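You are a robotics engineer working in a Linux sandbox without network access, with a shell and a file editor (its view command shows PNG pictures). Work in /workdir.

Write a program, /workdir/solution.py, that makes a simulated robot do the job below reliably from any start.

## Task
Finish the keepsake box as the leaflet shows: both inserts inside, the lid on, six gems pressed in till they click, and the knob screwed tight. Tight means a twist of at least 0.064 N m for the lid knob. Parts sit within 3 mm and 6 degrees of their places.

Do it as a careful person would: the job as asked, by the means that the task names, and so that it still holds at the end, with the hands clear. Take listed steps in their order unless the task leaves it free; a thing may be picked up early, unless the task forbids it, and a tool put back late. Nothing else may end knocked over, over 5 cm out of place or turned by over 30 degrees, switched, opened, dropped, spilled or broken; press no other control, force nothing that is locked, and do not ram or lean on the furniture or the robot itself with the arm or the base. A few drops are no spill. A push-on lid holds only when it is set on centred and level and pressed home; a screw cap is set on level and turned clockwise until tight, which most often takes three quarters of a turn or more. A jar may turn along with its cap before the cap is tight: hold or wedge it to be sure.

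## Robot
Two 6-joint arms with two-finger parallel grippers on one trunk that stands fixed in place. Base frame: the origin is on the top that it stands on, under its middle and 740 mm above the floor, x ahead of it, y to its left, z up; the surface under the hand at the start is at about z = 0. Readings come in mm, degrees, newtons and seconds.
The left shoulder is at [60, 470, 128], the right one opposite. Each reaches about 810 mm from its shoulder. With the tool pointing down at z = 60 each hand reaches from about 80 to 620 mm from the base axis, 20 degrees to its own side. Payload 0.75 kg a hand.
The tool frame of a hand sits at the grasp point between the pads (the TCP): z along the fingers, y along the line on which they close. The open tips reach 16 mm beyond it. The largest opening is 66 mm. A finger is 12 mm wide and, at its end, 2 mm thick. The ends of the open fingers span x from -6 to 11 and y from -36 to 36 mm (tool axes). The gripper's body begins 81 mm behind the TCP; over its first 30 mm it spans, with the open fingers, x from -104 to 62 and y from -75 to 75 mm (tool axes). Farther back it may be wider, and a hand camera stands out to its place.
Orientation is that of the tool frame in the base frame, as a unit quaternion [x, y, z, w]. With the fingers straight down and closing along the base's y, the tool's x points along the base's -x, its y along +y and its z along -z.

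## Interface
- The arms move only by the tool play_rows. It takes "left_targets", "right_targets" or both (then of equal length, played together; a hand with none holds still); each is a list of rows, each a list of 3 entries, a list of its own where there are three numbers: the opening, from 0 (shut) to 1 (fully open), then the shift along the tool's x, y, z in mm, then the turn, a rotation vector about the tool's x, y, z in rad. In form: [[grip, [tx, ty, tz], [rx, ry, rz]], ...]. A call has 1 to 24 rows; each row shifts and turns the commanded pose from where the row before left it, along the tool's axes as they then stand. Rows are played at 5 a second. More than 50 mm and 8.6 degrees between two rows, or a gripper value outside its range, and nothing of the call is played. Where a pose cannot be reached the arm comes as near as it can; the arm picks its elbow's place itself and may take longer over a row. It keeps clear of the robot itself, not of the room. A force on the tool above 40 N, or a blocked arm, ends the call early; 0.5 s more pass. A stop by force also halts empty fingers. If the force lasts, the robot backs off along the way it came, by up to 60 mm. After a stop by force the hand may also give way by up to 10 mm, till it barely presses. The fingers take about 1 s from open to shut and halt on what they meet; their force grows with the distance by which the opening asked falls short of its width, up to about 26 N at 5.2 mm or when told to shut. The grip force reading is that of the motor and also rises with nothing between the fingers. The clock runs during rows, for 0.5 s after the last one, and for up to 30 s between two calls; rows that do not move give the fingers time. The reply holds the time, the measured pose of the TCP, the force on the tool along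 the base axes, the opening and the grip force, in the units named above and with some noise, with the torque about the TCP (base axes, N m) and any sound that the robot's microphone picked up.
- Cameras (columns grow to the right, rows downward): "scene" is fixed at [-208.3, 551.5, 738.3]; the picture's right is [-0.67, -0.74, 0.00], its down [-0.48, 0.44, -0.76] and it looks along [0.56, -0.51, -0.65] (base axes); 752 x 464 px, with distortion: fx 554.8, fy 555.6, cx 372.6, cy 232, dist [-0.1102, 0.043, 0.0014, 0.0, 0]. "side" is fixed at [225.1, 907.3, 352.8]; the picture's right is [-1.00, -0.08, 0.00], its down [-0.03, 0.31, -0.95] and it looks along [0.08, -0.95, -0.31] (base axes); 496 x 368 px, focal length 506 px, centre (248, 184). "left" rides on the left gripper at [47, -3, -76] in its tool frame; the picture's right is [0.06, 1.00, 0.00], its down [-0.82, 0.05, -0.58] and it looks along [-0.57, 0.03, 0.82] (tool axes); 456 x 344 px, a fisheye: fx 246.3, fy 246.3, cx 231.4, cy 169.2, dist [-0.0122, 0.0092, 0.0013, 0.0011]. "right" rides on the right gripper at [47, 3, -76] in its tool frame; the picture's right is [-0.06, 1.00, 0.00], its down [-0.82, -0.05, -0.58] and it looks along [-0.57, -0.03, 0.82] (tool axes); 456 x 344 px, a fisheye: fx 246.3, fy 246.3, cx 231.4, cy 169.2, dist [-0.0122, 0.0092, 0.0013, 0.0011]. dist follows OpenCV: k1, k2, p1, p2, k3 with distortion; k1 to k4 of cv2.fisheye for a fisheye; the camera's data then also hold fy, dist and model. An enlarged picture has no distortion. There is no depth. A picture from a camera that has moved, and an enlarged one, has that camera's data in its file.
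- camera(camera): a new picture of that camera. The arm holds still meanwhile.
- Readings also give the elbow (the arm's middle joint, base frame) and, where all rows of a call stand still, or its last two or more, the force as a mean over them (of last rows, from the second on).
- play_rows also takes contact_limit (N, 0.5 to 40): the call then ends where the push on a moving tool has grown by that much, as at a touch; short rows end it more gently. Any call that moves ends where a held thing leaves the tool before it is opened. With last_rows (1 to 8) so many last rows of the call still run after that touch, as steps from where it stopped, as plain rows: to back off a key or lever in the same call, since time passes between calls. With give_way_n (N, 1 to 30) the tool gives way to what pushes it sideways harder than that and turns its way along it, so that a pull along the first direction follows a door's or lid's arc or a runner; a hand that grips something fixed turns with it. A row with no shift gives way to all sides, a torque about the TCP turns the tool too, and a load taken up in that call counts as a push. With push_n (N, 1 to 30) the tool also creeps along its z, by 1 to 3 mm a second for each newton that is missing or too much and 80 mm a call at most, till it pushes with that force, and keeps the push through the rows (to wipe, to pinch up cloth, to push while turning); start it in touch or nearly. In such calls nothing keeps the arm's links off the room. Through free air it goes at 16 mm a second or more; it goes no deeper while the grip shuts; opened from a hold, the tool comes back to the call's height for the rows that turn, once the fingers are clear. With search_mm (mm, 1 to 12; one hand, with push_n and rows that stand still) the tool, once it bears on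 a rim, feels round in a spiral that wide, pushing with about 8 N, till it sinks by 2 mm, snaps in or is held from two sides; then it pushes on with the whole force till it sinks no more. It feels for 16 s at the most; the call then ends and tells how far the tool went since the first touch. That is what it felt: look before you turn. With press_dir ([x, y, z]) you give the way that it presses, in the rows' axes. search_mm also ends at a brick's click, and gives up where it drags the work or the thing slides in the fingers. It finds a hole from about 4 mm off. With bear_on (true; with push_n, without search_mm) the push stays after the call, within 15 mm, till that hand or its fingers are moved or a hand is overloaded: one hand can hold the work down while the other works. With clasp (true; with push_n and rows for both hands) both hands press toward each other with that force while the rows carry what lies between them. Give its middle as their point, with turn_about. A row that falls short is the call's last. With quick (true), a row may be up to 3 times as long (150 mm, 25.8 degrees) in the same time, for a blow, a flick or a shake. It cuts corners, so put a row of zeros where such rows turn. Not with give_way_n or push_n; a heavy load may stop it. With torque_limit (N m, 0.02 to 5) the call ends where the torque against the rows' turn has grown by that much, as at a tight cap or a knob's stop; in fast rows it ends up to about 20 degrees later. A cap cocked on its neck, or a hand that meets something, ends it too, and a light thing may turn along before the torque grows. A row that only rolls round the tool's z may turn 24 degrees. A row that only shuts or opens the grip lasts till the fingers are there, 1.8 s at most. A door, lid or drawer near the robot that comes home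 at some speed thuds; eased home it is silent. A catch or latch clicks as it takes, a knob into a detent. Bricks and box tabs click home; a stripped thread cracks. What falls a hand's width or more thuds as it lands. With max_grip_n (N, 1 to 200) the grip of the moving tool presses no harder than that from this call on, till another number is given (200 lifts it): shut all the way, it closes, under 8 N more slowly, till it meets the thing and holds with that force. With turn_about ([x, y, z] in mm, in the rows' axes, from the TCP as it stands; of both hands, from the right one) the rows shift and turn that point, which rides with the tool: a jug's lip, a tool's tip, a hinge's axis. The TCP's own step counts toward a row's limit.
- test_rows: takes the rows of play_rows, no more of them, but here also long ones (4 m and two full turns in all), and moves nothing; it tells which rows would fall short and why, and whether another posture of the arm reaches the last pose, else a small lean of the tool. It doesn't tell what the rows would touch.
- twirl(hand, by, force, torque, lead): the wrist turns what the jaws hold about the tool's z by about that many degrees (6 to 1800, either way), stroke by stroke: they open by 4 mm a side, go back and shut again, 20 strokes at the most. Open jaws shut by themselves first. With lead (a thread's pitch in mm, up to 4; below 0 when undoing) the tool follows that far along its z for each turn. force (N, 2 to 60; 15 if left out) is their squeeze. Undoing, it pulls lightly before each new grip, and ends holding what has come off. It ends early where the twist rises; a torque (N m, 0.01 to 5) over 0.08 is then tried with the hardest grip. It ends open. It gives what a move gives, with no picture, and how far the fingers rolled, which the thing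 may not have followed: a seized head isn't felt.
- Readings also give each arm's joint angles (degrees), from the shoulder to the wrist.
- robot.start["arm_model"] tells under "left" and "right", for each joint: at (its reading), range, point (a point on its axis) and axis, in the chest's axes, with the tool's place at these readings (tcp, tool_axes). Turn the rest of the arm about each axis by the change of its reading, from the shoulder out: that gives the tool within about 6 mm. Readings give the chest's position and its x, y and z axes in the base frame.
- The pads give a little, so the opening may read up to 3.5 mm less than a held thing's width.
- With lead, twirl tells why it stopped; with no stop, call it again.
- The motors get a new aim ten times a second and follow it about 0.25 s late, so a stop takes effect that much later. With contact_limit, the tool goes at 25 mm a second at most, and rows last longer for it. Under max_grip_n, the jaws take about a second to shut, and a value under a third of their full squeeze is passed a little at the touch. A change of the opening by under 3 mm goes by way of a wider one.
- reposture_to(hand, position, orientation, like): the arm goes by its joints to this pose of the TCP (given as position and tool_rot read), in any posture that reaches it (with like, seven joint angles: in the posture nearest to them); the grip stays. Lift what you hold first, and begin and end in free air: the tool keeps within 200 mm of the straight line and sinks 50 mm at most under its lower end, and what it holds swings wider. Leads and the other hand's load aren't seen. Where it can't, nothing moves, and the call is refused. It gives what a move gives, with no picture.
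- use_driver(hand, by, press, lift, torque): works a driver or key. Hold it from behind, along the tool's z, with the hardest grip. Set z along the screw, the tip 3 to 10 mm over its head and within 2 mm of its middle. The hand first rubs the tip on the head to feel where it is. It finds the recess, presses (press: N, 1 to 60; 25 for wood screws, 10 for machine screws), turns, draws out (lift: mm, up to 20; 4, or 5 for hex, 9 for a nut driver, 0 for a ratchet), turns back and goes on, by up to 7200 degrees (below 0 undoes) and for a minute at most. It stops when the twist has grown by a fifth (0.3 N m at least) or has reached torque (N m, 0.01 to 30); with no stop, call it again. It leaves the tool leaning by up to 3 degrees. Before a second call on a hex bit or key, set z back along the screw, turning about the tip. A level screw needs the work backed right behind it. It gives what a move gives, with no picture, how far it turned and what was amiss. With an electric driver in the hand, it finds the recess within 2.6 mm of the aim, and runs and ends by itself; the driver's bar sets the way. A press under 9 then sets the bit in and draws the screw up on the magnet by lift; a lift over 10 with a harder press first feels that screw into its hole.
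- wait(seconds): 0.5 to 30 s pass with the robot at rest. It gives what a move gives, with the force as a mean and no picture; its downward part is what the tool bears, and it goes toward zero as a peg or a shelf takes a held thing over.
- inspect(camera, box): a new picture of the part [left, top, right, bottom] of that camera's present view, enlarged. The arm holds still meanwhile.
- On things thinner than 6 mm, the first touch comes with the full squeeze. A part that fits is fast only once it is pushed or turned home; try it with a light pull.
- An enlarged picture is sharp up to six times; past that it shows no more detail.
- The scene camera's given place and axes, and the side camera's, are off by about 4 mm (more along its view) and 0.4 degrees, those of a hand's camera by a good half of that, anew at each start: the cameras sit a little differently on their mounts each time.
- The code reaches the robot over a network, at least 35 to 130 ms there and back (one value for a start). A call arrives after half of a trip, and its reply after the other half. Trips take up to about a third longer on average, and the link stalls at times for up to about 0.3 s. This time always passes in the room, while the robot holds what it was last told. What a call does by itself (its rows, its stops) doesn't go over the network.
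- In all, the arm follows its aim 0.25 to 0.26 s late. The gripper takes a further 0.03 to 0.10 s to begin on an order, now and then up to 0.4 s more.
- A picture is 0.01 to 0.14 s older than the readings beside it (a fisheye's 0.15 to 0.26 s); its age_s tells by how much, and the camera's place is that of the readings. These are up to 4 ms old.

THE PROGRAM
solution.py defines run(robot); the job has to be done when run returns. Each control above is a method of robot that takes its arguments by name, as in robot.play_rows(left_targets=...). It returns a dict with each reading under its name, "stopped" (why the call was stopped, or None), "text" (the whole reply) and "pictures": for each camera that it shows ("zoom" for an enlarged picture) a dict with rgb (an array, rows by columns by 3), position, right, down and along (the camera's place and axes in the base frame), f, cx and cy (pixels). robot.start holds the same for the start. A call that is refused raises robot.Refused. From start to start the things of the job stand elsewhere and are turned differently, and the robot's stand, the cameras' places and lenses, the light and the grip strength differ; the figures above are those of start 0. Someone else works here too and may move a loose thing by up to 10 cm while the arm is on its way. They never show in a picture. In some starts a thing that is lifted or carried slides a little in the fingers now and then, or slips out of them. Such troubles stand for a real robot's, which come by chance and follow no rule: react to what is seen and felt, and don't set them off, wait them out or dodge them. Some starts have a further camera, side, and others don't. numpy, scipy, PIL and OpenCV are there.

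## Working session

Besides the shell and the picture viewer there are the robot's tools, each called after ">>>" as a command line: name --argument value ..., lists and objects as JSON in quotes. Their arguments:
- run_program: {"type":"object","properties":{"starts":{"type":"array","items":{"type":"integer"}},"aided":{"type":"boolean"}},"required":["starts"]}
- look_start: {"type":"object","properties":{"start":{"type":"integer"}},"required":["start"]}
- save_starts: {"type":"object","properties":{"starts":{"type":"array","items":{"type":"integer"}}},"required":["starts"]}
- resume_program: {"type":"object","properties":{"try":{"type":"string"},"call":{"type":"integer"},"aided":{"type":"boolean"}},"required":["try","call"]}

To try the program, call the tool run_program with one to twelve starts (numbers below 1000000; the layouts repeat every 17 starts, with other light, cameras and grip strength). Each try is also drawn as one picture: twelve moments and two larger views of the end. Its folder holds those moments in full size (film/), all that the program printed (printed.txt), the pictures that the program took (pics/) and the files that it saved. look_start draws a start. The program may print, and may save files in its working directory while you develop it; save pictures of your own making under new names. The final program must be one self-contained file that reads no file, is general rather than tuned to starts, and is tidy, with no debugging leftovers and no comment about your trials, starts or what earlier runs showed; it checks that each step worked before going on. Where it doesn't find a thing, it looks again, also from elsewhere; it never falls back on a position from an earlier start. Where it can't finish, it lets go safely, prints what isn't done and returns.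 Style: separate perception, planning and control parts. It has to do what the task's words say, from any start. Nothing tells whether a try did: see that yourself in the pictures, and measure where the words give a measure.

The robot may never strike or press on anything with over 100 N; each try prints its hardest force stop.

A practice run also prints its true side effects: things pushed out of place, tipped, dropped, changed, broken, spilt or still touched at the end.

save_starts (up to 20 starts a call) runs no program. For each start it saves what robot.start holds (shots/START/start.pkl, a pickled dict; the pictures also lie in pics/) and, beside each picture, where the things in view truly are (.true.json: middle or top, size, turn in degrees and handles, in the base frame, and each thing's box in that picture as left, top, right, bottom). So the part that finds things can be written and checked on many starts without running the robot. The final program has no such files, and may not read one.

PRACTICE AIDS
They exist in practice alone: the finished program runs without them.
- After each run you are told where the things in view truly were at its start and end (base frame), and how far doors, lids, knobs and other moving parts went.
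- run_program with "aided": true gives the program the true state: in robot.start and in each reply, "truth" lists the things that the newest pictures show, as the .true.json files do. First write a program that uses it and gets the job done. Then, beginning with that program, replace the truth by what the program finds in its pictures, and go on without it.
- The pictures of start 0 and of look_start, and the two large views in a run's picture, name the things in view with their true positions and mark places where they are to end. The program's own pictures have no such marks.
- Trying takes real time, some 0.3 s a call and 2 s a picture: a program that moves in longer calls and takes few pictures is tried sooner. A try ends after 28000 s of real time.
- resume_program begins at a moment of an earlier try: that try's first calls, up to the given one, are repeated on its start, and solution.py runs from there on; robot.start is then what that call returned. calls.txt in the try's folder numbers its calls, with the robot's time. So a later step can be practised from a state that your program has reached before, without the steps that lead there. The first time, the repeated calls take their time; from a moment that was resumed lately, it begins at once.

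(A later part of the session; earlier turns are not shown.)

```bash
cd /workdir && cat src/a_geom.py src/b_kin.py src/e_parts.py
```

```text
from functools import cached_property
from itertools import islice

import cv2
import numpy as np
from scipy import ndimage
from scipy.spatial import ConvexHull
from scipy.spatial.transform import Rotation

# ======================================================================================
# Geometry: poses are 4x4 matrices, lengths are mm, angles are degrees unless said so
# ======================================================================================

UP = np.array([0.0, 0.0, 1.0])


def pose(rotation=np.eye(3), position=(0, 0, 0)):
    matrix = np.eye(4)
    matrix[:3, :3], matrix[:3, 3] = rotation, position
    return matrix


def shift(x, y, z):
    return pose(position=(x, y, z))


def turn(axis, degrees):
    i, j = {"x": (1, 2), "y": (2, 0), "z": (0, 1)}[axis]
    c, s = np.cos(np.radians(degrees)), np.sin(np.radians(degrees))
    matrix = np.eye(4)
    matrix[i, i], matrix[i, j], matrix[j, i], matrix[j, j] = c, -s, s, c
    return matrix


def inverse(matrix):
    return pose(matrix[:3, :3].T, -matrix[:3, :3].T @ matrix[:3, 3])


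def apply(matrix, points):
    return np.asarray(points, float) @ matrix[:3, :3].T + matrix[:3, 3]


def unit(vectors):
    return vectors / np.maximum(np.linalg.norm(vectors, axis=-1, keepdims=True), 1e-9)


def nudged(matrix, step):
    """The pose shifted by step[:3] and turned about its own origin by step[3:] (rad, outer axes)."""
    return pose(cv2.Rodrigues(np.array(step[3:], float))[0] @ matrix[:3, :3], matrix[:3, 3] + step[:3])


def difference(to, start):
    """The step with which nudged() takes start to the other pose."""
    spin = Rotation.from_matrix(to[:3, :3] @ start[:3, :3].T).as_rotvec()
    return np.r_[to[:3, 3] - start[:3, 3], spin]


def yaw_of(matrix):
    return np.degrees(np.arctan2(matrix[1, 0] - matrix[0, 1], matrix[0, 0] + matrix[1, 1]))


def tilt_of(matrix):
    return np.degrees(np.arccos(np.clip(matrix[2, 2], -1, 1)))


def wrapped(degrees, period=360.0):
    return (degrees + period / 2) % period - period / 2


class Kinematics:
    """One arm: waist, shoulder, elbow, forearm roll, wrist pitch and wrist roll, and its hand camera.

    Joint angles are those that the motors read; offsets tells by how much the true ones differ.
    """

    READINGS = [0, 1, 3, 4, 5, 6]

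    def __init__(self, start, side):
        model = start["arm_model"][side]
        points = np.array(model["point"]) + np.array(start["chest position"])
        mirror = -1.0 if side == "left" else 1.0
        self.signs = np.array([mirror, 1, 1, mirror, 1, mirror])
        limits = np.array(model["range"])[self.READINGS] * self.signs[:, None]
        self.low, self.high = limits.min(axis=1), limits.max(axis=1)
        self.shoulder = points[1]
        upper, heading = points[3] - points[1], np.radians(mirror * model["at"][0])
        outward = upper[0] * np.cos(heading) + upper[1] * np.sin(heading)
        self.crook = np.degrees(np.arctan2(outward, upper[2])) - model["at"][1]
        self.upper, self.fore = np.linalg.norm(upper), np.linalg.norm(points[5] - points[3])
        self.hand = np.linalg.norm(np.array(model["tcp"]) - np.array(model["point"][5]))
        self.offsets = np.zeros(6)
        axes = [(-0.06 * mirror, 0.9982, 0), (-0.8166, -0.0492 * mirror, -0.5751), (-0.574, -0.0343 * mirror, 0.8181)]
        self.mount = pose(Rotation.from_matrix(np.transpose(axes)).as_matrix(), (47, 2.8 * mirror, -75.6))

    def from_readings(self, angles):
        return np.array(angles)[self.READINGS] * self.signs

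    def frames(self, q):
        """The frames at the waist, shoulder, elbow, forearm, wrist and TCP."""
        q = q + self.offsets
        waist = shift(*self.shoulder) @ turn("z", q[0])
        shoulder = waist @ turn("y", q[1] + self.crook - 90)
        elbow = shoulder @ shift(self.upper, 0, 0) @ turn("y", q[2] - self.crook)
        forearm = elbow @ shift(self.fore, 0, 0) @ turn("x", q[3])
        wrist = forearm @ turn("y", q[4])
        tool = wrist @ shift(self.hand, 0, 0) @ turn("y", 90) @ turn("z", q[5])
        return waist, shoulder, elbow, forearm, wrist, tool

    def tool(self, q):
        return self.frames(q)[-1]

    def jacobian(self, q, point):
        """Motion (mm, rad) of a point that rides with the tool, for one degree of each joint."""
        frames = self.frames(q)
        axes = np.array([frame[:3, k] for frame, k in zip(frames, (2, 1, 1, 0, 1, 2))])
        arms = point - np.array([frame[:3, 3] for frame in frames])
        return np.radians(np.hstack([np.cross(axes, arms), axes])).T

    def wrist(self, tool):
        """The way from the shoulder to the wrist."""
        return tool[:3, 3] - self.hand * tool[:3, 2] - self.shoulder

    def solve(self, tool, near=None):
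        """Joint angles for a tool pose (elbow up), or None if it is out of reach."""
        wrist = self.wrist(tool)
        span = np.linalg.norm(wrist)
        bend = (span ** 2 - self.upper ** 2 - self.fore ** 2) / (2 * self.upper * self.fore)
        if abs(bend) >= 1:
            return None
        bend = np.arccos(bend)
        rise = np.arcsin(wrist[2] / span) + np.arctan2(self.fore * np.sin(bend), self.upper + self.fore * np.cos(bend))
        q = np.zeros(6)
        q[:3] = np.degrees([np.arctan2(wrist[1], wrist[0]), np.pi / 2 - rise, bend]) + [0, -self.crook, self.crook]
        forearm = turn("z", q[0]) @ turn("y", q[1] + q[2] - 90)
        local = forearm[:3, :3].T @ tool[:3, :3] @ turn("y", -90)[:3, :3]
        q[3:] = np.degrees([np.arctan2(local[1, 0], -local[2, 0]), np.arccos(np.clip(local[0, 0], -1, 1)),
                            np.arctan2(local[0, 1], local[0, 2])])
        q -= self.offsets
        if near is not None:
            q[5] = near[5] + wrapped(q[5] - near[5])
        return q

    def room(self, q):
        """Degrees left to the nearest joint limit."""
        return min((q - self.low).min(), (self.high - q).min())

    def line(self, start, end, pace=30.0):
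        """Joint angles from start to end along which the TCP goes straight, beginning and ending gently."""
        begin, finish = self.tool(start)[:3, 3], self.tool(end)[:3, 3]
        swing = np.abs(end - start)
        count = int(max(np.linalg.norm(finish - begin) / pace, (swing[0] + swing[3:].sum()) / 7)) + 1
        speeds = np.r_[0.3, 0.7, np.ones(count - 1), 0.7, 0.3]
        path = []
        for share in np.cumsum(speeds) / speeds.sum():
            between = start + share * (end - start)
            q = self.solve(pose(self.tool(between)[:3, :3], begin + share * (finish - begin)), near=between)
            path.append(between if q is None else q)
        return path


# ======================================================================================
# Perception: the parts. Each has its origin in the middle of its foot, x along its length
# ======================================================================================

BROWN, DARK, CREAM, MAUVE = (0.7, -0.1, -0.6), (-0.1, -0.2, -0.3), (-0.5, 0.9, 0.2), (0.0, -0.8, 0.8)
GOLD, PINK, TEAL, PURPLE = (0.4, 0.3, -0.7), (0.7, -1.0, 0.3), (-0.7, 0.4, 0.3), (0.1, -0.9, 0.7)


class Shape:
    """A part as a union of convex solids of one colour. tops: its outlines from above with their heights, in layers."""

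    def __init__(self, solids, colour, spacing=0.0):
        self.solids, self.colour, self.spacing = solids, colour, spacing
        self.vertices = np.vstack([solid.vertices for solid in solids])
        self.tops = [(solid.vertices[:, :2], solid.vertices[:, 2].max()) for solid in solids]

    def contours(self, eye, spacing):
        points, directions = [], []
        for solid in self.solids:
            rim, along = solid.outline(eye, spacing)
            free = np.ones(len(rim), bool)
            for other in self.solids:
                if other is not solid:
                    free &= ~other.crossed(eye, rim, grow=-0.05, beyond=True)
            points.append(rim[free])
            directions.append(along[free])
        return [(np.vstack(points), np.vstack(directions), self.colour)]


def flat_outline(corners, height, spacing):
    """Points round a level polygon (corners anticlockwise from above), clockwise in a picture."""
    corners = np.asarray(corners, float)[::-1]
    return along_polygon(np.c_[corners, np.full(len(corners), height)], corners, spacing)


def rectangle(x, y):
    return [(x[0], y[0]), (x[1], y[0]), (x[1], y[1]), (x[0], y[1])]


class Tray(Shape):
    """A cuboid that is open on top, where its inside looks darker than its rim."""

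    def __init__(self, size, wall, colour, dividers):
        x, y = size[0] / 2, size[1] / 2
        super().__init__([block((-x, x), (-y, y), (0, size[2]))], colour, 2.0)
        self.mouth, self.height = rectangle((wall - x, x - wall), (wall - y, y - wall)), size[2]
        self.walls = [block(*ranges, (0, size[2])) for side in (-1, 1) for ranges in (
            ((side * (x - wall), side * x), (-y, y)), ((-x, x), (side * (y - wall), side * y)))]
        self.tops += [(self.mouth, wall)] + [(rectangle(span, (wall - y, y - wall)), top) for span, top in dividers]

    def contours(self, eye, spacing):
        return super().contours(eye, spacing) + [(*flat_outline(self.mouth, self.height, spacing), DARK)]


def ellipse(x, y, count=32):
    angles = np.arange(count) * 2 * np.pi / count
    return np.c_[x * np.cos(angles), y * np.sin(angles)]


def octagon(half, cut):
    near = half - cut
    return np.array([(half, -near), (half, near), (near, half), (-near, half),
                     (-half, near), (-half, -near), (-near, -half), (near, -half)])


def stack(*levels):
    """The convex solid round level outlines, each given with its height."""
    return Solid(np.vstack([np.c_[corners, np.full(len(corners), z)] for corners, z in levels]))


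def inside(corners, points):
    sides = np.roll(corners, -1, axis=0) - corners
    reach = points[:, None] - corners
    return (sides[:, 0] * reach[..., 1] - sides[:, 1] * reach[..., 0] >= 0).all(axis=1)


class Bezel(Shape):
    """A gold ring on the lid with a chamfered mouth; grown(d) is its outline, d mm outside the bore."""

    def __init__(self, grown, at, foot, height, wall, chamfer):
        top = foot + height
        super().__init__([stack((grown(wall) + at, foot), (grown(wall) + at, top))], GOLD)
        self.bore = [(grown(0) + at, foot), (grown(0) + at, top - chamfer), (grown(chamfer) + at, top)]
        self.tops += [(grown(chamfer / 2) + at, foot)]

    def contours(self, eye, spacing):
        points, directions = [], []
        for corners, z in self.bore:
            rim, along = flat_outline(corners, z, spacing)
            seen = np.ones(len(rim), bool)
            for other, level in self.bore:
                if level != z:
                    seen &= inside(other, (eye + (rim - eye) * (level - eye[2]) / (z - eye[2]))[:, :2])
            points.append(rim[seen])
            directions.append(along[seen])
        return super().contours(eye, spacing) + [(np.vstack(points), np.vstack(directions), -np.array(GOLD))]


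class Group:
    """Shapes that belong together; each may hide the outline of the others."""

    def __init__(self, base, fittings, spacing):
        self.base, self.fittings, self.spacing = base, fittings, spacing
        self.solids = [solid for shape in [base] + fittings for solid in shape.solids]
        self.vertices = np.vstack([solid.vertices for solid in self.solids])
        self.tops = [top for shape in [base] + fittings for top in shape.tops]

    def contours(self, eye, spacing):
        result = []
        for shape in [self.base] + self.fittings:
            for points, directions, colour in shape.contours(eye, max(spacing, shape.spacing)):
                free = np.ones(len(points), bool)
                for other in self.fittings:
                    if other is not shape:
                        free &= ~other.solids[0].crossed(eye, points, grow=0.5, beyond=True)
                result.append((points[free], directions[free], colour))
        return result


def dome(x, y):
    """A gem with an upright elliptic wall and a rounded crown."""
    crown = [(ellipse(x * np.cos(t), y * np.cos(t)), 8.8 + 4.1 * np.sin(t)) for t in np.radians([0, 20, 40, 60, 80])]
    return stack((ellipse(x - 0.5, y - 0.5), 0), (ellipse(x, y), 0.5), *crown)


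def lid_shape():
    top, foot, bevel = LID_TOP, LID_PLUG, 0.5
    full, small = rectangle((-105, 105), (-29, 29)), rectangle((bevel - 105, 105 - bevel), (bevel - 29, 29 - bevel))
    slab = Shape([stack((small, foot), (full, foot + bevel), (full, top - bevel), (small, top))], CREAM, 2.5)
    bores = {"oval": lambda d: ellipse(8.55 + d, 14.1 + d), "square": lambda d: octagon(8.37 + d, 2.35 + 0.586 * d),
             "round": lambda d: ellipse(8 + d, 8 + d)}
    return Group(slab, [Bezel(bore, np.array([end * BEZEL_AT[cut], 0]), top, BEZEL_HEIGHT, 1.8, 1.2)
                        for cut, bore in bores.items() for end in (-1, 1)], 1.0)


def ring_insert_shape():
    levels = [(0, 0, 0), (0, 0, 10), (0.85, 1, 20), (4.4, 4.4, 24)]
    return Shape([stack(*[(rectangle((x - 48, 48 - x), (y - 23, 23 - y)), z) for x, y, z in levels])], PINK, 1.5)


def knob_shape():
    def lathed(*profile):
        return stack(*[(ellipse(r, r), z) for r, z in profile])
    return Shape([lathed((7.9, 0), (6.4, 11.6)), lathed((7, 11.6), (11.8, 18), (11.8, 25), (9, 29))], GOLD)


def finger(*levels):
    """The finger on the +y side of a shut hand, from its half widths, and y, at heights above its tip."""
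    return Solid(apply(TIPS, [(x * side, y, -back) for side in (-1, 1) for x, y, back in levels]))


class Fingertips(Shape):
    """The ends of both fingers at an opening, in the tool frame."""

    def __init__(self, width):
        end = finger((5.2, 0, 0), (5.2, 1.3, 0), (15.2, 3, 30), (12.8, 11.4, 30)).vertices + [0, width / 2, 0]
        super().__init__([Solid(end * [1, side, 1]) for side in (-1, 1)], DARK)

    def contours(self, eye, spacing):
        return [(points[points[:, 2] > -5], along[points[:, 2] > -5], colour)
                for points, along, colour in super().contours(eye, spacing)]


TIPS = shift(3, 0, 16)
FINGER = finger((5.2, 0, 0), (5.2, 1.6, 0), (15.2, 1.5, 30), (13.2, 11.4, 30), (29, 4, 72), (25, 27, 72))
LID_PLUG, LID_TOP, BEZEL_HEIGHT = 6.0, 14.7, 3.75
BEZEL_AT = {"oval": 36.2, "square": 62.3, "round": 87.4}
BOARD = Shape([block((-355, 355), (-145, 145), (-0.1, 0))], MAUVE, 6.0)
BOARD_TOP, BOARD_HALF = 8.0, np.array([360.0, 150.0])
BOARD_SLAB = block((-360, 360), (-150, 150), (-BOARD_TOP, 0))
BOX = Tray((210, 58, 40), 5.0, BROWN, [((-2, 2), 30)])
LID = lid_shape()
RING_INSERT = ring_insert_shape()
EARRING_INSERT = Tray((96, 46, 22), 2.8, TEAL, [((-17, -15), 20), ((15, 17), 20)])
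OVAL = Shape([dome(13.5, 8)], PINK)
SQUARE = Shape([stack((octagon(8, 1.9), 0), (octagon(8, 1.9), 8.8), (octagon(5.1, 1.4), 13))], TEAL)
ROUND = Shape([dome(7.5, 7.5)], PURPLE)
KNOB = knob_shape()
LEAFLET = Shape([stack((rectangle((-210, 210), (0, 195)), 0), (rectangle((-210, 210), (190, 195)), 265))], CREAM)


def fingers(tool, width):
    return [(FINGER, tool @ TIPS @ turn("z", angle) @ shift(0, width / 2, 0) @ inverse(TIPS)) for angle in (0, 180)]


class Kind:
    """A sort of thing. period: the turn that leaves it alike.

    It is held at the height pinch above its foot, with the fingertips reaching so far beyond that.
    """

    def __init__(self, name, shape, hue, period, pinch=0.0, beyond=0.0):
        self.name, self.shape, self.hue, self.period, self.pinch, self.beyond = name, shape, hue, period, pinch, beyond
        underside = shape.vertices[shape.vertices[:, 2] < shape.vertices[:, 2].min() + 0.01]
        self.hull = Solid(np.vstack([shape.vertices, underside * [1, 1, 0]]))
        self.low, self.high = self.hull.vertices.min(axis=0), self.hull.vertices.max(axis=0)
        self.size, self.middle = self.high - self.low, (self.low + self.high) / 2
        self.small = bool(self.size[0] < 40)

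    def rim(self, place):
        """Points all round the thing, low down."""
        corners = np.array(rectangle((self.low[0], self.high[0]), (self.low[1], self.high[1])))
        return apply(place, along_polygon(np.c_[corners, np.full(4, 5.0)], corners, 6.0)[0])

    @cached_property
    def skin(self):
        """Points on the thing's surface, taken from its middle: of a large one, on its underside and low on its sides."""
        if self.small:
            ways = unit(np.random.default_rng(0).normal(size=(300, 3)))
            rates = np.maximum(ways @ self.hull.planes[:, :3].T, 1e-9)
            lengths = (-(self.hull.planes @ np.r_[self.middle, 1]) / rates).min(axis=1)
            return np.vstack([ways * lengths[:, None], self.hull.vertices - self.middle])
        layers = [(5.5, 0), (2.5, LID_PLUG), (0, LID_PLUG)] if self.name == "lid" else [(0, 0), (0, 7), (0, 14)]
        grids = [np.meshgrid(*[np.linspace(-half, half, int(half / 1.6)) for half in self.high[:2] - inset], z)
                 for inset, z in layers]
        return np.vstack([np.stack(grid, -1).reshape(-1, 3) for grid in grids]) - self.middle

    def turns(self):
        return [turn("z", angle) for angle in range(0, 360, self.period)]

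    def laid(self, attitude, spot):
        """The pose in this attitude with the middle over a spot, and the lowest point as high as that spot."""
        lowest = apply(attitude, self.hull.vertices)[:, 2].min()
        return shift(*(spot - np.r_[apply(attitude, self.middle)[:2], lowest])) @ attitude


class Thing:
    def __init__(self, kind, place):
        self.kind, self.shape, self.place = kind, kind.shape, place

    @property
    def points(self):
        return apply(self.place, self.kind.hull.vertices)

    @property
    def middle(self):
        return apply(self.place, self.kind.middle)

    @property
    def screen(self):
        return self.kind.hull, self.place


KINDS = {kind.name: kind for kind in [
    Kind("board", BOARD, "board", 180), Kind("leaflet", LEAFLET, "cream", 360),
    Kind("box", BOX, "box and inserts", 180), Kind("lid", LID, "cream", 180, LID_PLUG + 3.0),
    Kind("ring insert", RING_INSERT, "pink", 180, 14.0), Kind("earring insert", EARRING_INSERT, "teal", 180, 15.0),
    Kind("oval gem", OVAL, "pink", 180, 5.0), Kind("square gem", SQUARE, "teal", 90, 5.0),
    Kind("round gem", ROUND, "purple", 15, 5.0), Kind("knob", KNOB, "gold", 15, 21.5, 6.5),
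    Kind("spare yellow gem", OVAL, "yellow", 180), Kind("spare red gem", SQUARE, "red", 90)]}
```

```bash
cd /workdir && cat src/h_scene.py src/g_find.py
```

```text
# ======================================================================================
# Perception: what is where, and how a loose part lies
# ======================================================================================

STOCK = {"lid": 1, "ring insert": 1, "earring insert": 1, "oval gem": 2, "square gem": 2, "round gem": 2, "knob": 1,
         "spare yellow gem": 1, "spare red gem": 1}
LID_SEAT = shift(0, 0, BOX.height - LID_PLUG)
ROBOT_BODY = [(stack((ellipse(radius, radius, 8), 0), (ellipse(radius, radius, 8), height)), shift(x, y, 0))
              for radius, height, x, y in ((115, 25, 60, 470), (70, 170, 60, 470), (115, 25, 60, -470),
                                           (70, 170, 60, -470), (55, 80, 0, 0), (40, 600, 0, 0))]
FAR_LOOK, NEAR_LOOK = [4, 4, 2, 0.5, 0.5, 1], [1.5, 1.5, 1.5, 0.5, 0.5, 0.5]
GROUND = block((-900, 900), (-900, 900), (-50, 0)), np.eye(4)


class Setback(Exception):
    """A step didn't work out; things are looked for anew and it is tried again."""


def sighted(kind, views, guess, screens):
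    """The best fit of a large thing that lies level, in the few views that show it best."""
    rim, middle = kind.rim(guess @ shift(0, 0, kind.high[2] - 5)), apply(guess, kind.middle)
    views = sorted(views, key=lambda view: -view.sees(rim, screens).mean() ** 2 * view.scale(middle))[:4]
    fits = [fit_outline([view], kind.shape, guess, [7, 7, 1, 0.2, 0.2, 3], screens) for view in views]
    return max(fits, key=lambda fit: fit.support + fit.weakest)


def tie(views, thing, spread, screens):
    """Puts a thing where the first view shows it and makes all cameras agree with that; returns the least support."""
    fits = [fit_outline([view], thing.shape, thing.place, spread, screens) for view in views]
    note("tie", np.array([fit.support for fit in fits]), *[d6(fit.place, thing.place)[:3] for fit in fits])
    support = min((fit.support for fit in fits), default=0)
    if support > 0.4:
        thing.place = fits[0].place
        for view, fit in zip(views, fits):
            view.camera = thing.place @ inverse(fit.place) @ view.camera
    return support


class Relief:
    """The heights, round a spot, of all that a part may come to rest on: level things given as (tops, pose)."""

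    CELL = 0.5

    def __init__(self, things, spot, radius):
        self.corner, count = spot[:2] - radius, int(2 * radius / self.CELL)
        self.heights = np.zeros((count, count), np.float32)
        for tops, place in things:
            for corners, top in tops:
                cells = (apply(place, np.c_[corners, np.zeros(len(corners))])[:, :2] - self.corner) / self.CELL
                outline = cv2.convexHull(np.rint(8 * cells[:, ::-1]).astype(np.int32))
                cv2.fillConvexPoly(self.heights, outline, float(place[2, 3] + top), shift=3)

    def rest(self, kind, attitude, spot):
        """The pose, leaning out of the attitude as need be, in which a part's middle is lowest over a spot."""
        lean = np.zeros(2)
        for step in np.radians([9, 3, 1, 0.33]):
            leans = lean + step * np.mgrid[-3:4, -3:4].reshape(2, -1).T
            turns = Rotation.from_rotvec(np.c_[leans, np.zeros(len(leans))]).as_matrix() @ attitude[:3, :3]
            points = kind.skin @ turns.transpose(0, 2, 1)
            cells = np.rint((points[..., :2] + spot - self.corner) / self.CELL).astype(int)
            heights = (self.heights[cells[..., 0], cells[..., 1]] - points[..., 2]).max(axis=1)
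            best = np.argmin(heights + np.linalg.norm(leans, axis=1))
            lean = leans[best]
        return pose(turns[best], np.r_[spot, heights[best]]) @ shift(*-kind.middle)


class Scene:
    """The board, the leaflet, the work (the box, or its lid once that is on) and the loose things."""

    def __init__(self):
        self.board = self.leaflet = self.work = None
        self.fitted, self.loose, self.awkward = [], [], []

    @property
    def closed(self):
        return self.work is not None and self.work.kind.name == "lid"

    def work_screens(self):
        box = [(KINDS["box"].hull, self.work.place @ inverse(LID_SEAT))] if self.closed else []
        return [self.work.screen] + box + self.fitted_screens()

    def fitted_screens(self):
        return [(step.kind.hull, self.work.place @ step.seat) for step in self.fitted if step.kind.small]

    def screens(self, but=None):
        """All that a hand has to keep clear of."""
        if self.work is None:
            return ROBOT_BODY
        return ROBOT_BODY + [self.leaflet.screen] + self.work_screens() + [t.screen for t in self.loose if t is not but]

    def ground(self):
        return [GROUND, (BOARD_SLAB, self.board.place)]

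    def level_work(self):
        """Drops what earlier looks made of the work's height and tilt; it stands on the board."""
        foot = BOARD_TOP + self.closed * LID_SEAT[2, 3]
        self.work.place = shift(*self.work.place[:2, 3], foot) @ turn("z", yaw_of(self.work.place))

    def add(self, step):
        seat = self.work.place @ step.seat
        self.fitted.append(step)
        self.loose = [thing for thing in self.loose if np.linalg.norm((thing.place - seat)[:2, 3]) > 12]
        if step.kind.name == "lid":
            self.work = Thing(step.kind, seat)

    def rims(self):
        """What stands up from the work, and may hide some of a part that is in it or on it."""
        solids = [bezel.solids[0] for bezel in LID.fittings] if self.closed else BOX.walls
        return [(solid, self.work.place) for solid in solids] + self.fitted_screens()

    def over_work(self, place):
        return (np.abs(apply(inverse(self.work.place), place[:3, 3])[:2]) < self.work.kind.high[:2] + 3).all()

    def seated(self, step, views):
        """Whether the views show a part in its seat, rather than absent or caught on the rim."""
        work, kind = self.work, step.kind
        if kind.name == "lid":
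            return self.lid_seated(views)
        cover = [(kind.hull, work.place @ step.seat)] * kind.small + self.fitted_screens()
        if tie(views, work, FAR_LOOK, cover) < 0.4:
            raise Setback(f"the {work.kind.name} isn't where it was")
        seat, rims = work.place @ step.seat, self.rims()
        caught = [place for place in self.lies(kind, pose(seat[:3, :3]), seat[:3, 3])
                  if place[2, 3] > seat[2, 3] + step.entry / 4 and tilt_of(place) < 30]
        fits = [fit_outline(views, kind.shape, place, [2, 2, 2, 2, 2, 1.5], rims) for place in [seat] + caught]
        note("seated", kind.name, np.array([fit.support for fit in fits]), fits[0].count, d6(fits[0].place, seat), np.array([coloured(view, kind, seat) for view in views]))
        present = max(coloured(view, kind, seat) for view in views) > 0.4
        return present and fits[0].support > max(0.25, max(fit.support for fit in fits) - 0.17)

    def lid_seated(self, views):
        """Whether the views show the lid level, with the box right under it."""
        box = self.work
        lid = Thing(KINDS["lid"], box.place @ LID_SEAT)
        if tie(views, lid, [4, 4, 3, 2, 2, 1], []) < 0.55:
            return False
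        box.place = lid.place @ inverse(LID_SEAT)
        fit = fit_outline(views, BOX, box.place, [2, 2, 3, 0.5, 0.5, 0.5], [(LID.solids[0], lid.place)])
        note("seated lid", fit.support, fit.count, d6(fit.place, box.place), tilt_of(lid.place))
        return fit.support > 0.3 and np.linalg.norm((fit.place - box.place)[:3, 3]) < 1.9 and tilt_of(lid.place) < 4.5

    def take_in(self, views):
        """Finds everything in a survey's views. The first survey also calibrates the arms."""
        first = self.work is None
        if first:
            self.board = Thing(KINDS["board"], self.likeliest(Chart(views), "board", BOARD_TOP))
            for millimetres, degrees in ((20, 3), (10, 2)):
                calibrate_joints(views, [self.board], millimetres, degrees)
        chart = Chart(views, self.board)
        self.leaflet = Thing(KINDS["leaflet"], self.likeliest(chart, "leaflet", 0, np.arange(-126, -53, 2)))
        chart.ignore([self.leaflet.screen])
        self.find_work(chart)
        if first:
            for millimetres, degrees in ((6, 1.5), (3, 1)):
                calibrate_joints(views, [self.board, self.work], millimetres, degrees)
        self.find_loose(chart)

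    @staticmethod
    def likeliest(chart, name, foot, yaws=None):
        found = chart.search(KINDS[name], foot, 1, yaws)
        if not found or found[0][0] < 0.15:
            raise Setback(f"the {name} isn't in sight")
        return found[0][1]

    def find_work(self, chart):
        """Finds the box, or its lid; a box that a loose lid hides is taken to be under that."""
        top = BOARD_TOP + LID_SEAT[2, 3]
        kind, foot = (KINDS["lid"], top) if self.closed else (KINDS["box"], BOARD_TOP)
        guesses = [place for _, place in chart.search(kind, foot, 3)]
        if self.work:
            self.level_work()
            guesses.append(self.work.place)
            lids = [] if self.closed else chart.search(KINDS["lid"], top, 1)
            if any(score > 0.3 and self.over_work(place) for score, place in lids):
                return
        fit = max((sighted(kind, chart.views, guess, self.fitted_screens()) for guess in guesses),
                  key=lambda fit: fit.support + fit.weakest, default=Fit(None))
        if fit.support < 0.4:
            raise Setback(f"the {kind.name} isn't in sight")
        note("work", fit.support, fit.weakest, fit.place[:3, 3], yaw_of(fit.place))
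        before = -90 if self.work is None else yaw_of(self.work.place)
        yaw = before + wrapped(yaw_of(fit.place) - before, 180)
        self.work = Thing(kind, shift(*fit.place[:2, 3], foot) @ turn("z", yaw))

    def find_loose(self, chart):
        """Finds the large things and then the small ones: on the table and, if that is their turn, on the work."""
        self.loose = []
        for small in (False, True):
            wanted = {KINDS[name]: count - sum(step.kind.name == name for step in self.fitted)
                      for name, count in STOCK.items() if KINDS[name].small == small}
            others, found = [self.leaflet.screen] + [thing.screen for thing in self.loose], []
            levels = [(BOARD_TOP / 2, self.work_screens())]
            levels += [(self.work.place[2, 3] + (LID_TOP if small else 28), self.fitted_screens())] * (small == self.closed)
            for foot, screens in levels:
                chart.ignore(others + screens)
                found += [(score, Thing(kind, place)) for kind, count in wanted.items() if count
                          for score, place in chart.search(kind, foot, count + 2)
                          if score > 0.3 and self.over_work(place) == (foot > BOARD_TOP)]
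            for score, thing in sorted(found, key=lambda find: -find[0] / self.doubt(find[1])):
                if wanted[thing.kind] and all(np.linalg.norm((thing.middle - other.middle)[:2]) > 12 for other in self.loose):
                    wanted[thing.kind] -= 1
                    self.loose.append(thing)
                    note("found", thing.kind.name, float(score), thing.place[:3, 3].round())

    def doubt(self, thing):
        """A find counts for less far from the board, and where earlier ones came to nothing."""
        beyond = np.abs(apply(inverse(self.board.place), thing.middle)[:2]) - BOARD_HALF
        return 1 + (max(beyond.max(), 0) / 150) ** 2 + self.mishaps(thing)

    def mishaps(self, thing):
        """How often a part could not be made out, or taken, about where this one lies."""
        return sum(kind is thing.kind and np.linalg.norm((spot - thing.middle)[:2]) < 20 for kind, spot in self.awkward)

    def lies(self, kind, attitude, spot):
        """The different poses in which a part in about this attitude can rest on a spot or a few mm from it."""
        work, poses = self.work, []
        things = [([(BOARD_SLAB.vertices[:, :2], 0)], self.board.place), (work.shape.tops, work.place)]
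        things += [(step.kind.shape.tops, work.place @ step.seat) for step in self.fitted if step.kind.small == self.closed]
        relief, levers = Relief(things, spot, np.linalg.norm(kind.size) / 2 + 8), [1, *[kind.size[0] / 2] * 3]
        for offset in [(0, 0), *ellipse(3, 3, 8)]:
            place = relief.rest(kind, attitude, spot[:2] + offset)
            if all(np.linalg.norm(difference(place, other)[2:] * levers) > 2 for other in poses):
                poses.append(place)
        return poses

    def guesses(self, part, top):
        """For each way up that a part may lie, the pose that best fits a view from above."""
        kind, chart, rims = part.kind, Chart([top]), self.rims()
        found = [place for score, place in chart.search(kind, part.place[2, 3], 3) if score > 0.25]
        rough = min(found, key=lambda place: np.linalg.norm(place[:2, 3] - part.middle[:2]), default=None)
        if rough is None or np.linalg.norm(rough[:2, 3] - part.middle[:2]) > 30:
            raise Setback(f"the {kind.name} isn't where it was")
        yaws = [yaw_of(rough)] if kind.period == 180 else range(0, kind.period, 30)
        ways = [(0, yaws), (180, yaws), (90, [yaws[0], yaws[0] + 180] if kind.period == 180 else range(0, 360, 45))]
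        fits, slack = [], 2.1 + kind.size[0] / 50
        for roll, yaws in ways if kind.small else ways[:1]:
            poses = [place for yaw in yaws for place in self.lies(kind, turn("z", yaw) @ turn("x", roll), rough[:3, 3])]
            tried = [fit_outline([top], kind.shape, place, [slack, slack, 2, *[leeway(place)] * 2, 12], rims)
                     for place in poses]
            best = np.argmax([fit.support for fit in tried])
            if kind.small:
                lower = (apply(tried[best].place, kind.middle) - apply(poses[best], kind.middle))[2]
                tried[best].place = top.slid(tried[best].place, tried[best].place[2, 3] - lower)
            fits.append(tried[best])
        return fits


def leeway(place):
    """Degrees by which a part's tilt is in doubt: few if it lies flat on a face."""
    return 0.7 if abs(wrapped(tilt_of(place), 180)) < 1 else 4.0


def depth_leeway(kind):
    """Millimetres by which a picture may change a part's height. A small part's outline doesn't tell its distance."""
    return 0.03 if kind.small else 1.8


def side_support(kind, fit, view, screens):
    """How well a pose that was found from above also fits a view from the side."""
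    doubt = leeway(fit.place)
    return fit_outline([view], kind.shape, fit.place, [4, 4, 4, doubt, doubt, 3], screens).support


# ======================================================================================
# Perception: searching the table for things by their colour and footprint
# ======================================================================================

# Colours as log(red / green), log(blue / green) and log brightness, less those of the board
PALETTE = {"board": (0, 0, 0), "wood": (0.01, -0.22, -0.05), "cream": (-0.08, -0.04, 0.3), "brown": (0.16, -0.15, -1.0),
           "grey": (-0.14, 0.1, -1.1), "pink": (0.42, 0.26, 0), "purple": (0.3, 0.66, -0.3), "teal": (-0.75, 0.06, -0.6),
           "gold": (0.1, -0.62, -0.15), "yellow": (0.02, -1.0, 0), "red": (0.92, 0.13, -0.57)}
BOARD_COLOUR = np.array([0.14, -0.1, 4.96])
COLOUR_SPREAD = np.array([0.08, 0.08, 0.35])


def hue_shares(view, board):
    """For each pixel, how much it looks like each colour of the palette. The board sets the white balance."""
    level = np.log(view.rgb + 12.0)
    colours = np.dstack([level[..., 0] - level[..., 1], level[..., 2] - level[..., 1], level.mean(axis=2)])
    reference = BOARD_COLOUR
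    if board is not None:
        spots = apply(board.place, np.mgrid[-340:341:20, -130:131:20, 0:1].reshape(3, -1).T)
        columns, rows = view.pixels(spots[view.sees(spots)]).astype(int).T
        if len(rows) > 60:
            reference = np.clip(np.median(colours[rows, columns], axis=0), *(reference + [[-1.5], [1.5]] * COLOUR_SPREAD))
    colours = ((colours - reference) / COLOUR_SPREAD).astype(np.float32)
    centres = (np.array(list(PALETTE.values())) / COLOUR_SPREAD).astype(np.float32)
    fits = colours @ centres.T - (centres ** 2).sum(axis=1) / 2
    shares = np.exp(fits - fits.max(axis=2, keepdims=True))
    shares = dict(zip(PALETTE, np.moveaxis(shares / shares.sum(axis=2, keepdims=True), 2, 0).copy()))
    shares["clutter"] = 1 - shares["board"] - shares["wood"] - shares["cream"]
    shares["box and inserts"] = shares["brown"] + shares["pink"] + shares["teal"]
    return shares


def coloured(view, kind, place):
    """How much of its own colour a view shows where a part's body would be."""
    body = apply(place, kind.middle + kind.size * np.mgrid[-3:4, -3:4, 1:2].reshape(3, -1).T / 12)
    columns, rows = view.pixels(body[view.sees(body)]).astype(int).T
    return hue_shares(view, None)[kind.hue][rows, columns].sum() / max(len(rows), 1)


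def unscreened(view, screens):
    """A picture that is 1 where none of the screens shows, and 0 where one does."""
    columns, rows = np.meshgrid(*[np.arange(0, size, 4) + 1.5 for size in view.size])
    ends = view.eye + view.rays(np.c_[columns.ravel(), rows.ravel()])
    free = np.ones(len(ends), np.float32)
    for (solid, place), grow in [(screen, 1.5) for screen in view.screens] + [(screen, 5.0) for screen in screens]:
        back = inverse(place)
        free[solid.crossed(apply(back, view.eye), apply(back, ends), grow, beyond=True)] = 0
    return cv2.resize(free.reshape(columns.shape), tuple(view.size.tolist()))


class Chart:
    """The table as from straight above, put together from several views."""

    CELL = 2.0
    CORNER = np.array([0.0, -640.0])
    CELLS = (352, 640)

    def __init__(self, views, board=None):
        self.views = views
        self.shares = [hue_shares(view, board) for view in views]
        self.ignore([])

    def ignore(self, screens):
        self.masks = [unscreened(view, screens) for view in self.views]

    def likeness(self, hue, height):
        """How much each cell of a level plane looks like the colour; near and steep views count most."""
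        coarse = np.array(self.CELLS) // 4
        spots = self.CORNER + self.CELL * (np.indices(coarse).reshape(2, -1).T * 4 + 1.5)
        spots = np.c_[spots, np.full(len(spots), height)]
        total, weights = np.zeros(self.CELLS, np.float32), np.full(self.CELLS, 1e-3, np.float32)
        for view, shares, mask in zip(self.views, self.shares, self.masks):
            nearness = (300 * (view.eye[2] - height) / ((spots - view.eye) ** 2).sum(axis=1)) ** 3
            layers = np.c_[view.pixels(spots), nearness].reshape(*coarse, 3).astype(np.float32)
            columns, rows, nearness = cv2.split(cv2.resize(layers, self.CELLS[::-1]))
            weight = nearness * cv2.remap(mask, columns, rows, cv2.INTER_LINEAR)
            total += weight * cv2.remap(shares[hue], columns, rows, cv2.INTER_LINEAR)
            weights += weight
        return total / weights

    def bands(self, kind, yaw):
        """Weights that average over a band just inside the footprint, and over one outside it."""
        band = min(kind.size[1] / 2, 24 if kind.size[1] > 100 else 12)
        count = int((np.hypot(*np.maximum(-kind.low, kind.high)[:2]) + band + 4) / self.CELL)
        spots = self.CELL * np.mgrid[-count:count + 1, -count:count + 1].reshape(2, -1).T @ turn("z", yaw)[:2, :2]
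        if kind.small:
            depth = (1 - np.linalg.norm(spots / kind.high[:2], axis=1)) * kind.high[1]
        else:
            depth = np.minimum(spots - kind.low[:2], kind.high[:2] - spots).min(axis=1)
        inner, outer = (depth > 0) & (depth < band), (depth < -3) & (depth > -3 - band)
        if kind.name == "leaflet":
            inner, outer = inner & (spots[:, 1] < 40), outer & (spots[:, 1] < 40)
        return [(cells / cells.sum()).reshape(2 * count + 1, -1).astype(np.float32) for cells in (inner, outer)]

    def search(self, kind, foot, count, yaws=None):
        """The places where such a thing, standing at this height, is most likely to be, as (score, place)."""
        height = foot + (0 if kind.name == "leaflet" else 0.75 * kind.high[2])
        likeness = self.likeness(kind.hue, height)
        layers = likeness, likeness + 0.4 * self.likeness("clutter", height)
        if yaws is None:
            yaws = np.arange(0, 180, 1500 / (kind.size[0] + 50)) if kind.period == 180 else [0]
        scores = np.array([np.subtract(*[cv2.filter2D(layer, -1, band, borderType=cv2.BORDER_REPLICATE)
                                         for layer, band in zip(layers, self.bands(kind, yaw))]) for yaw in yaws])
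        best = scores.max(axis=0)
        peaks = np.argwhere((best == ndimage.maximum_filter(best, int(kind.size[1] / self.CELL) + 3)) & (best > 0.05))
        peaks = sorted(map(tuple, peaks), key=lambda peak: -best[peak])[:count]
        return [(best[peak], shift(*(self.CORNER + self.CELL * np.array(peak)), foot)
                 @ turn("z", yaws[scores[:, peak[0], peak[1]].argmax()])) for peak in peaks]
```

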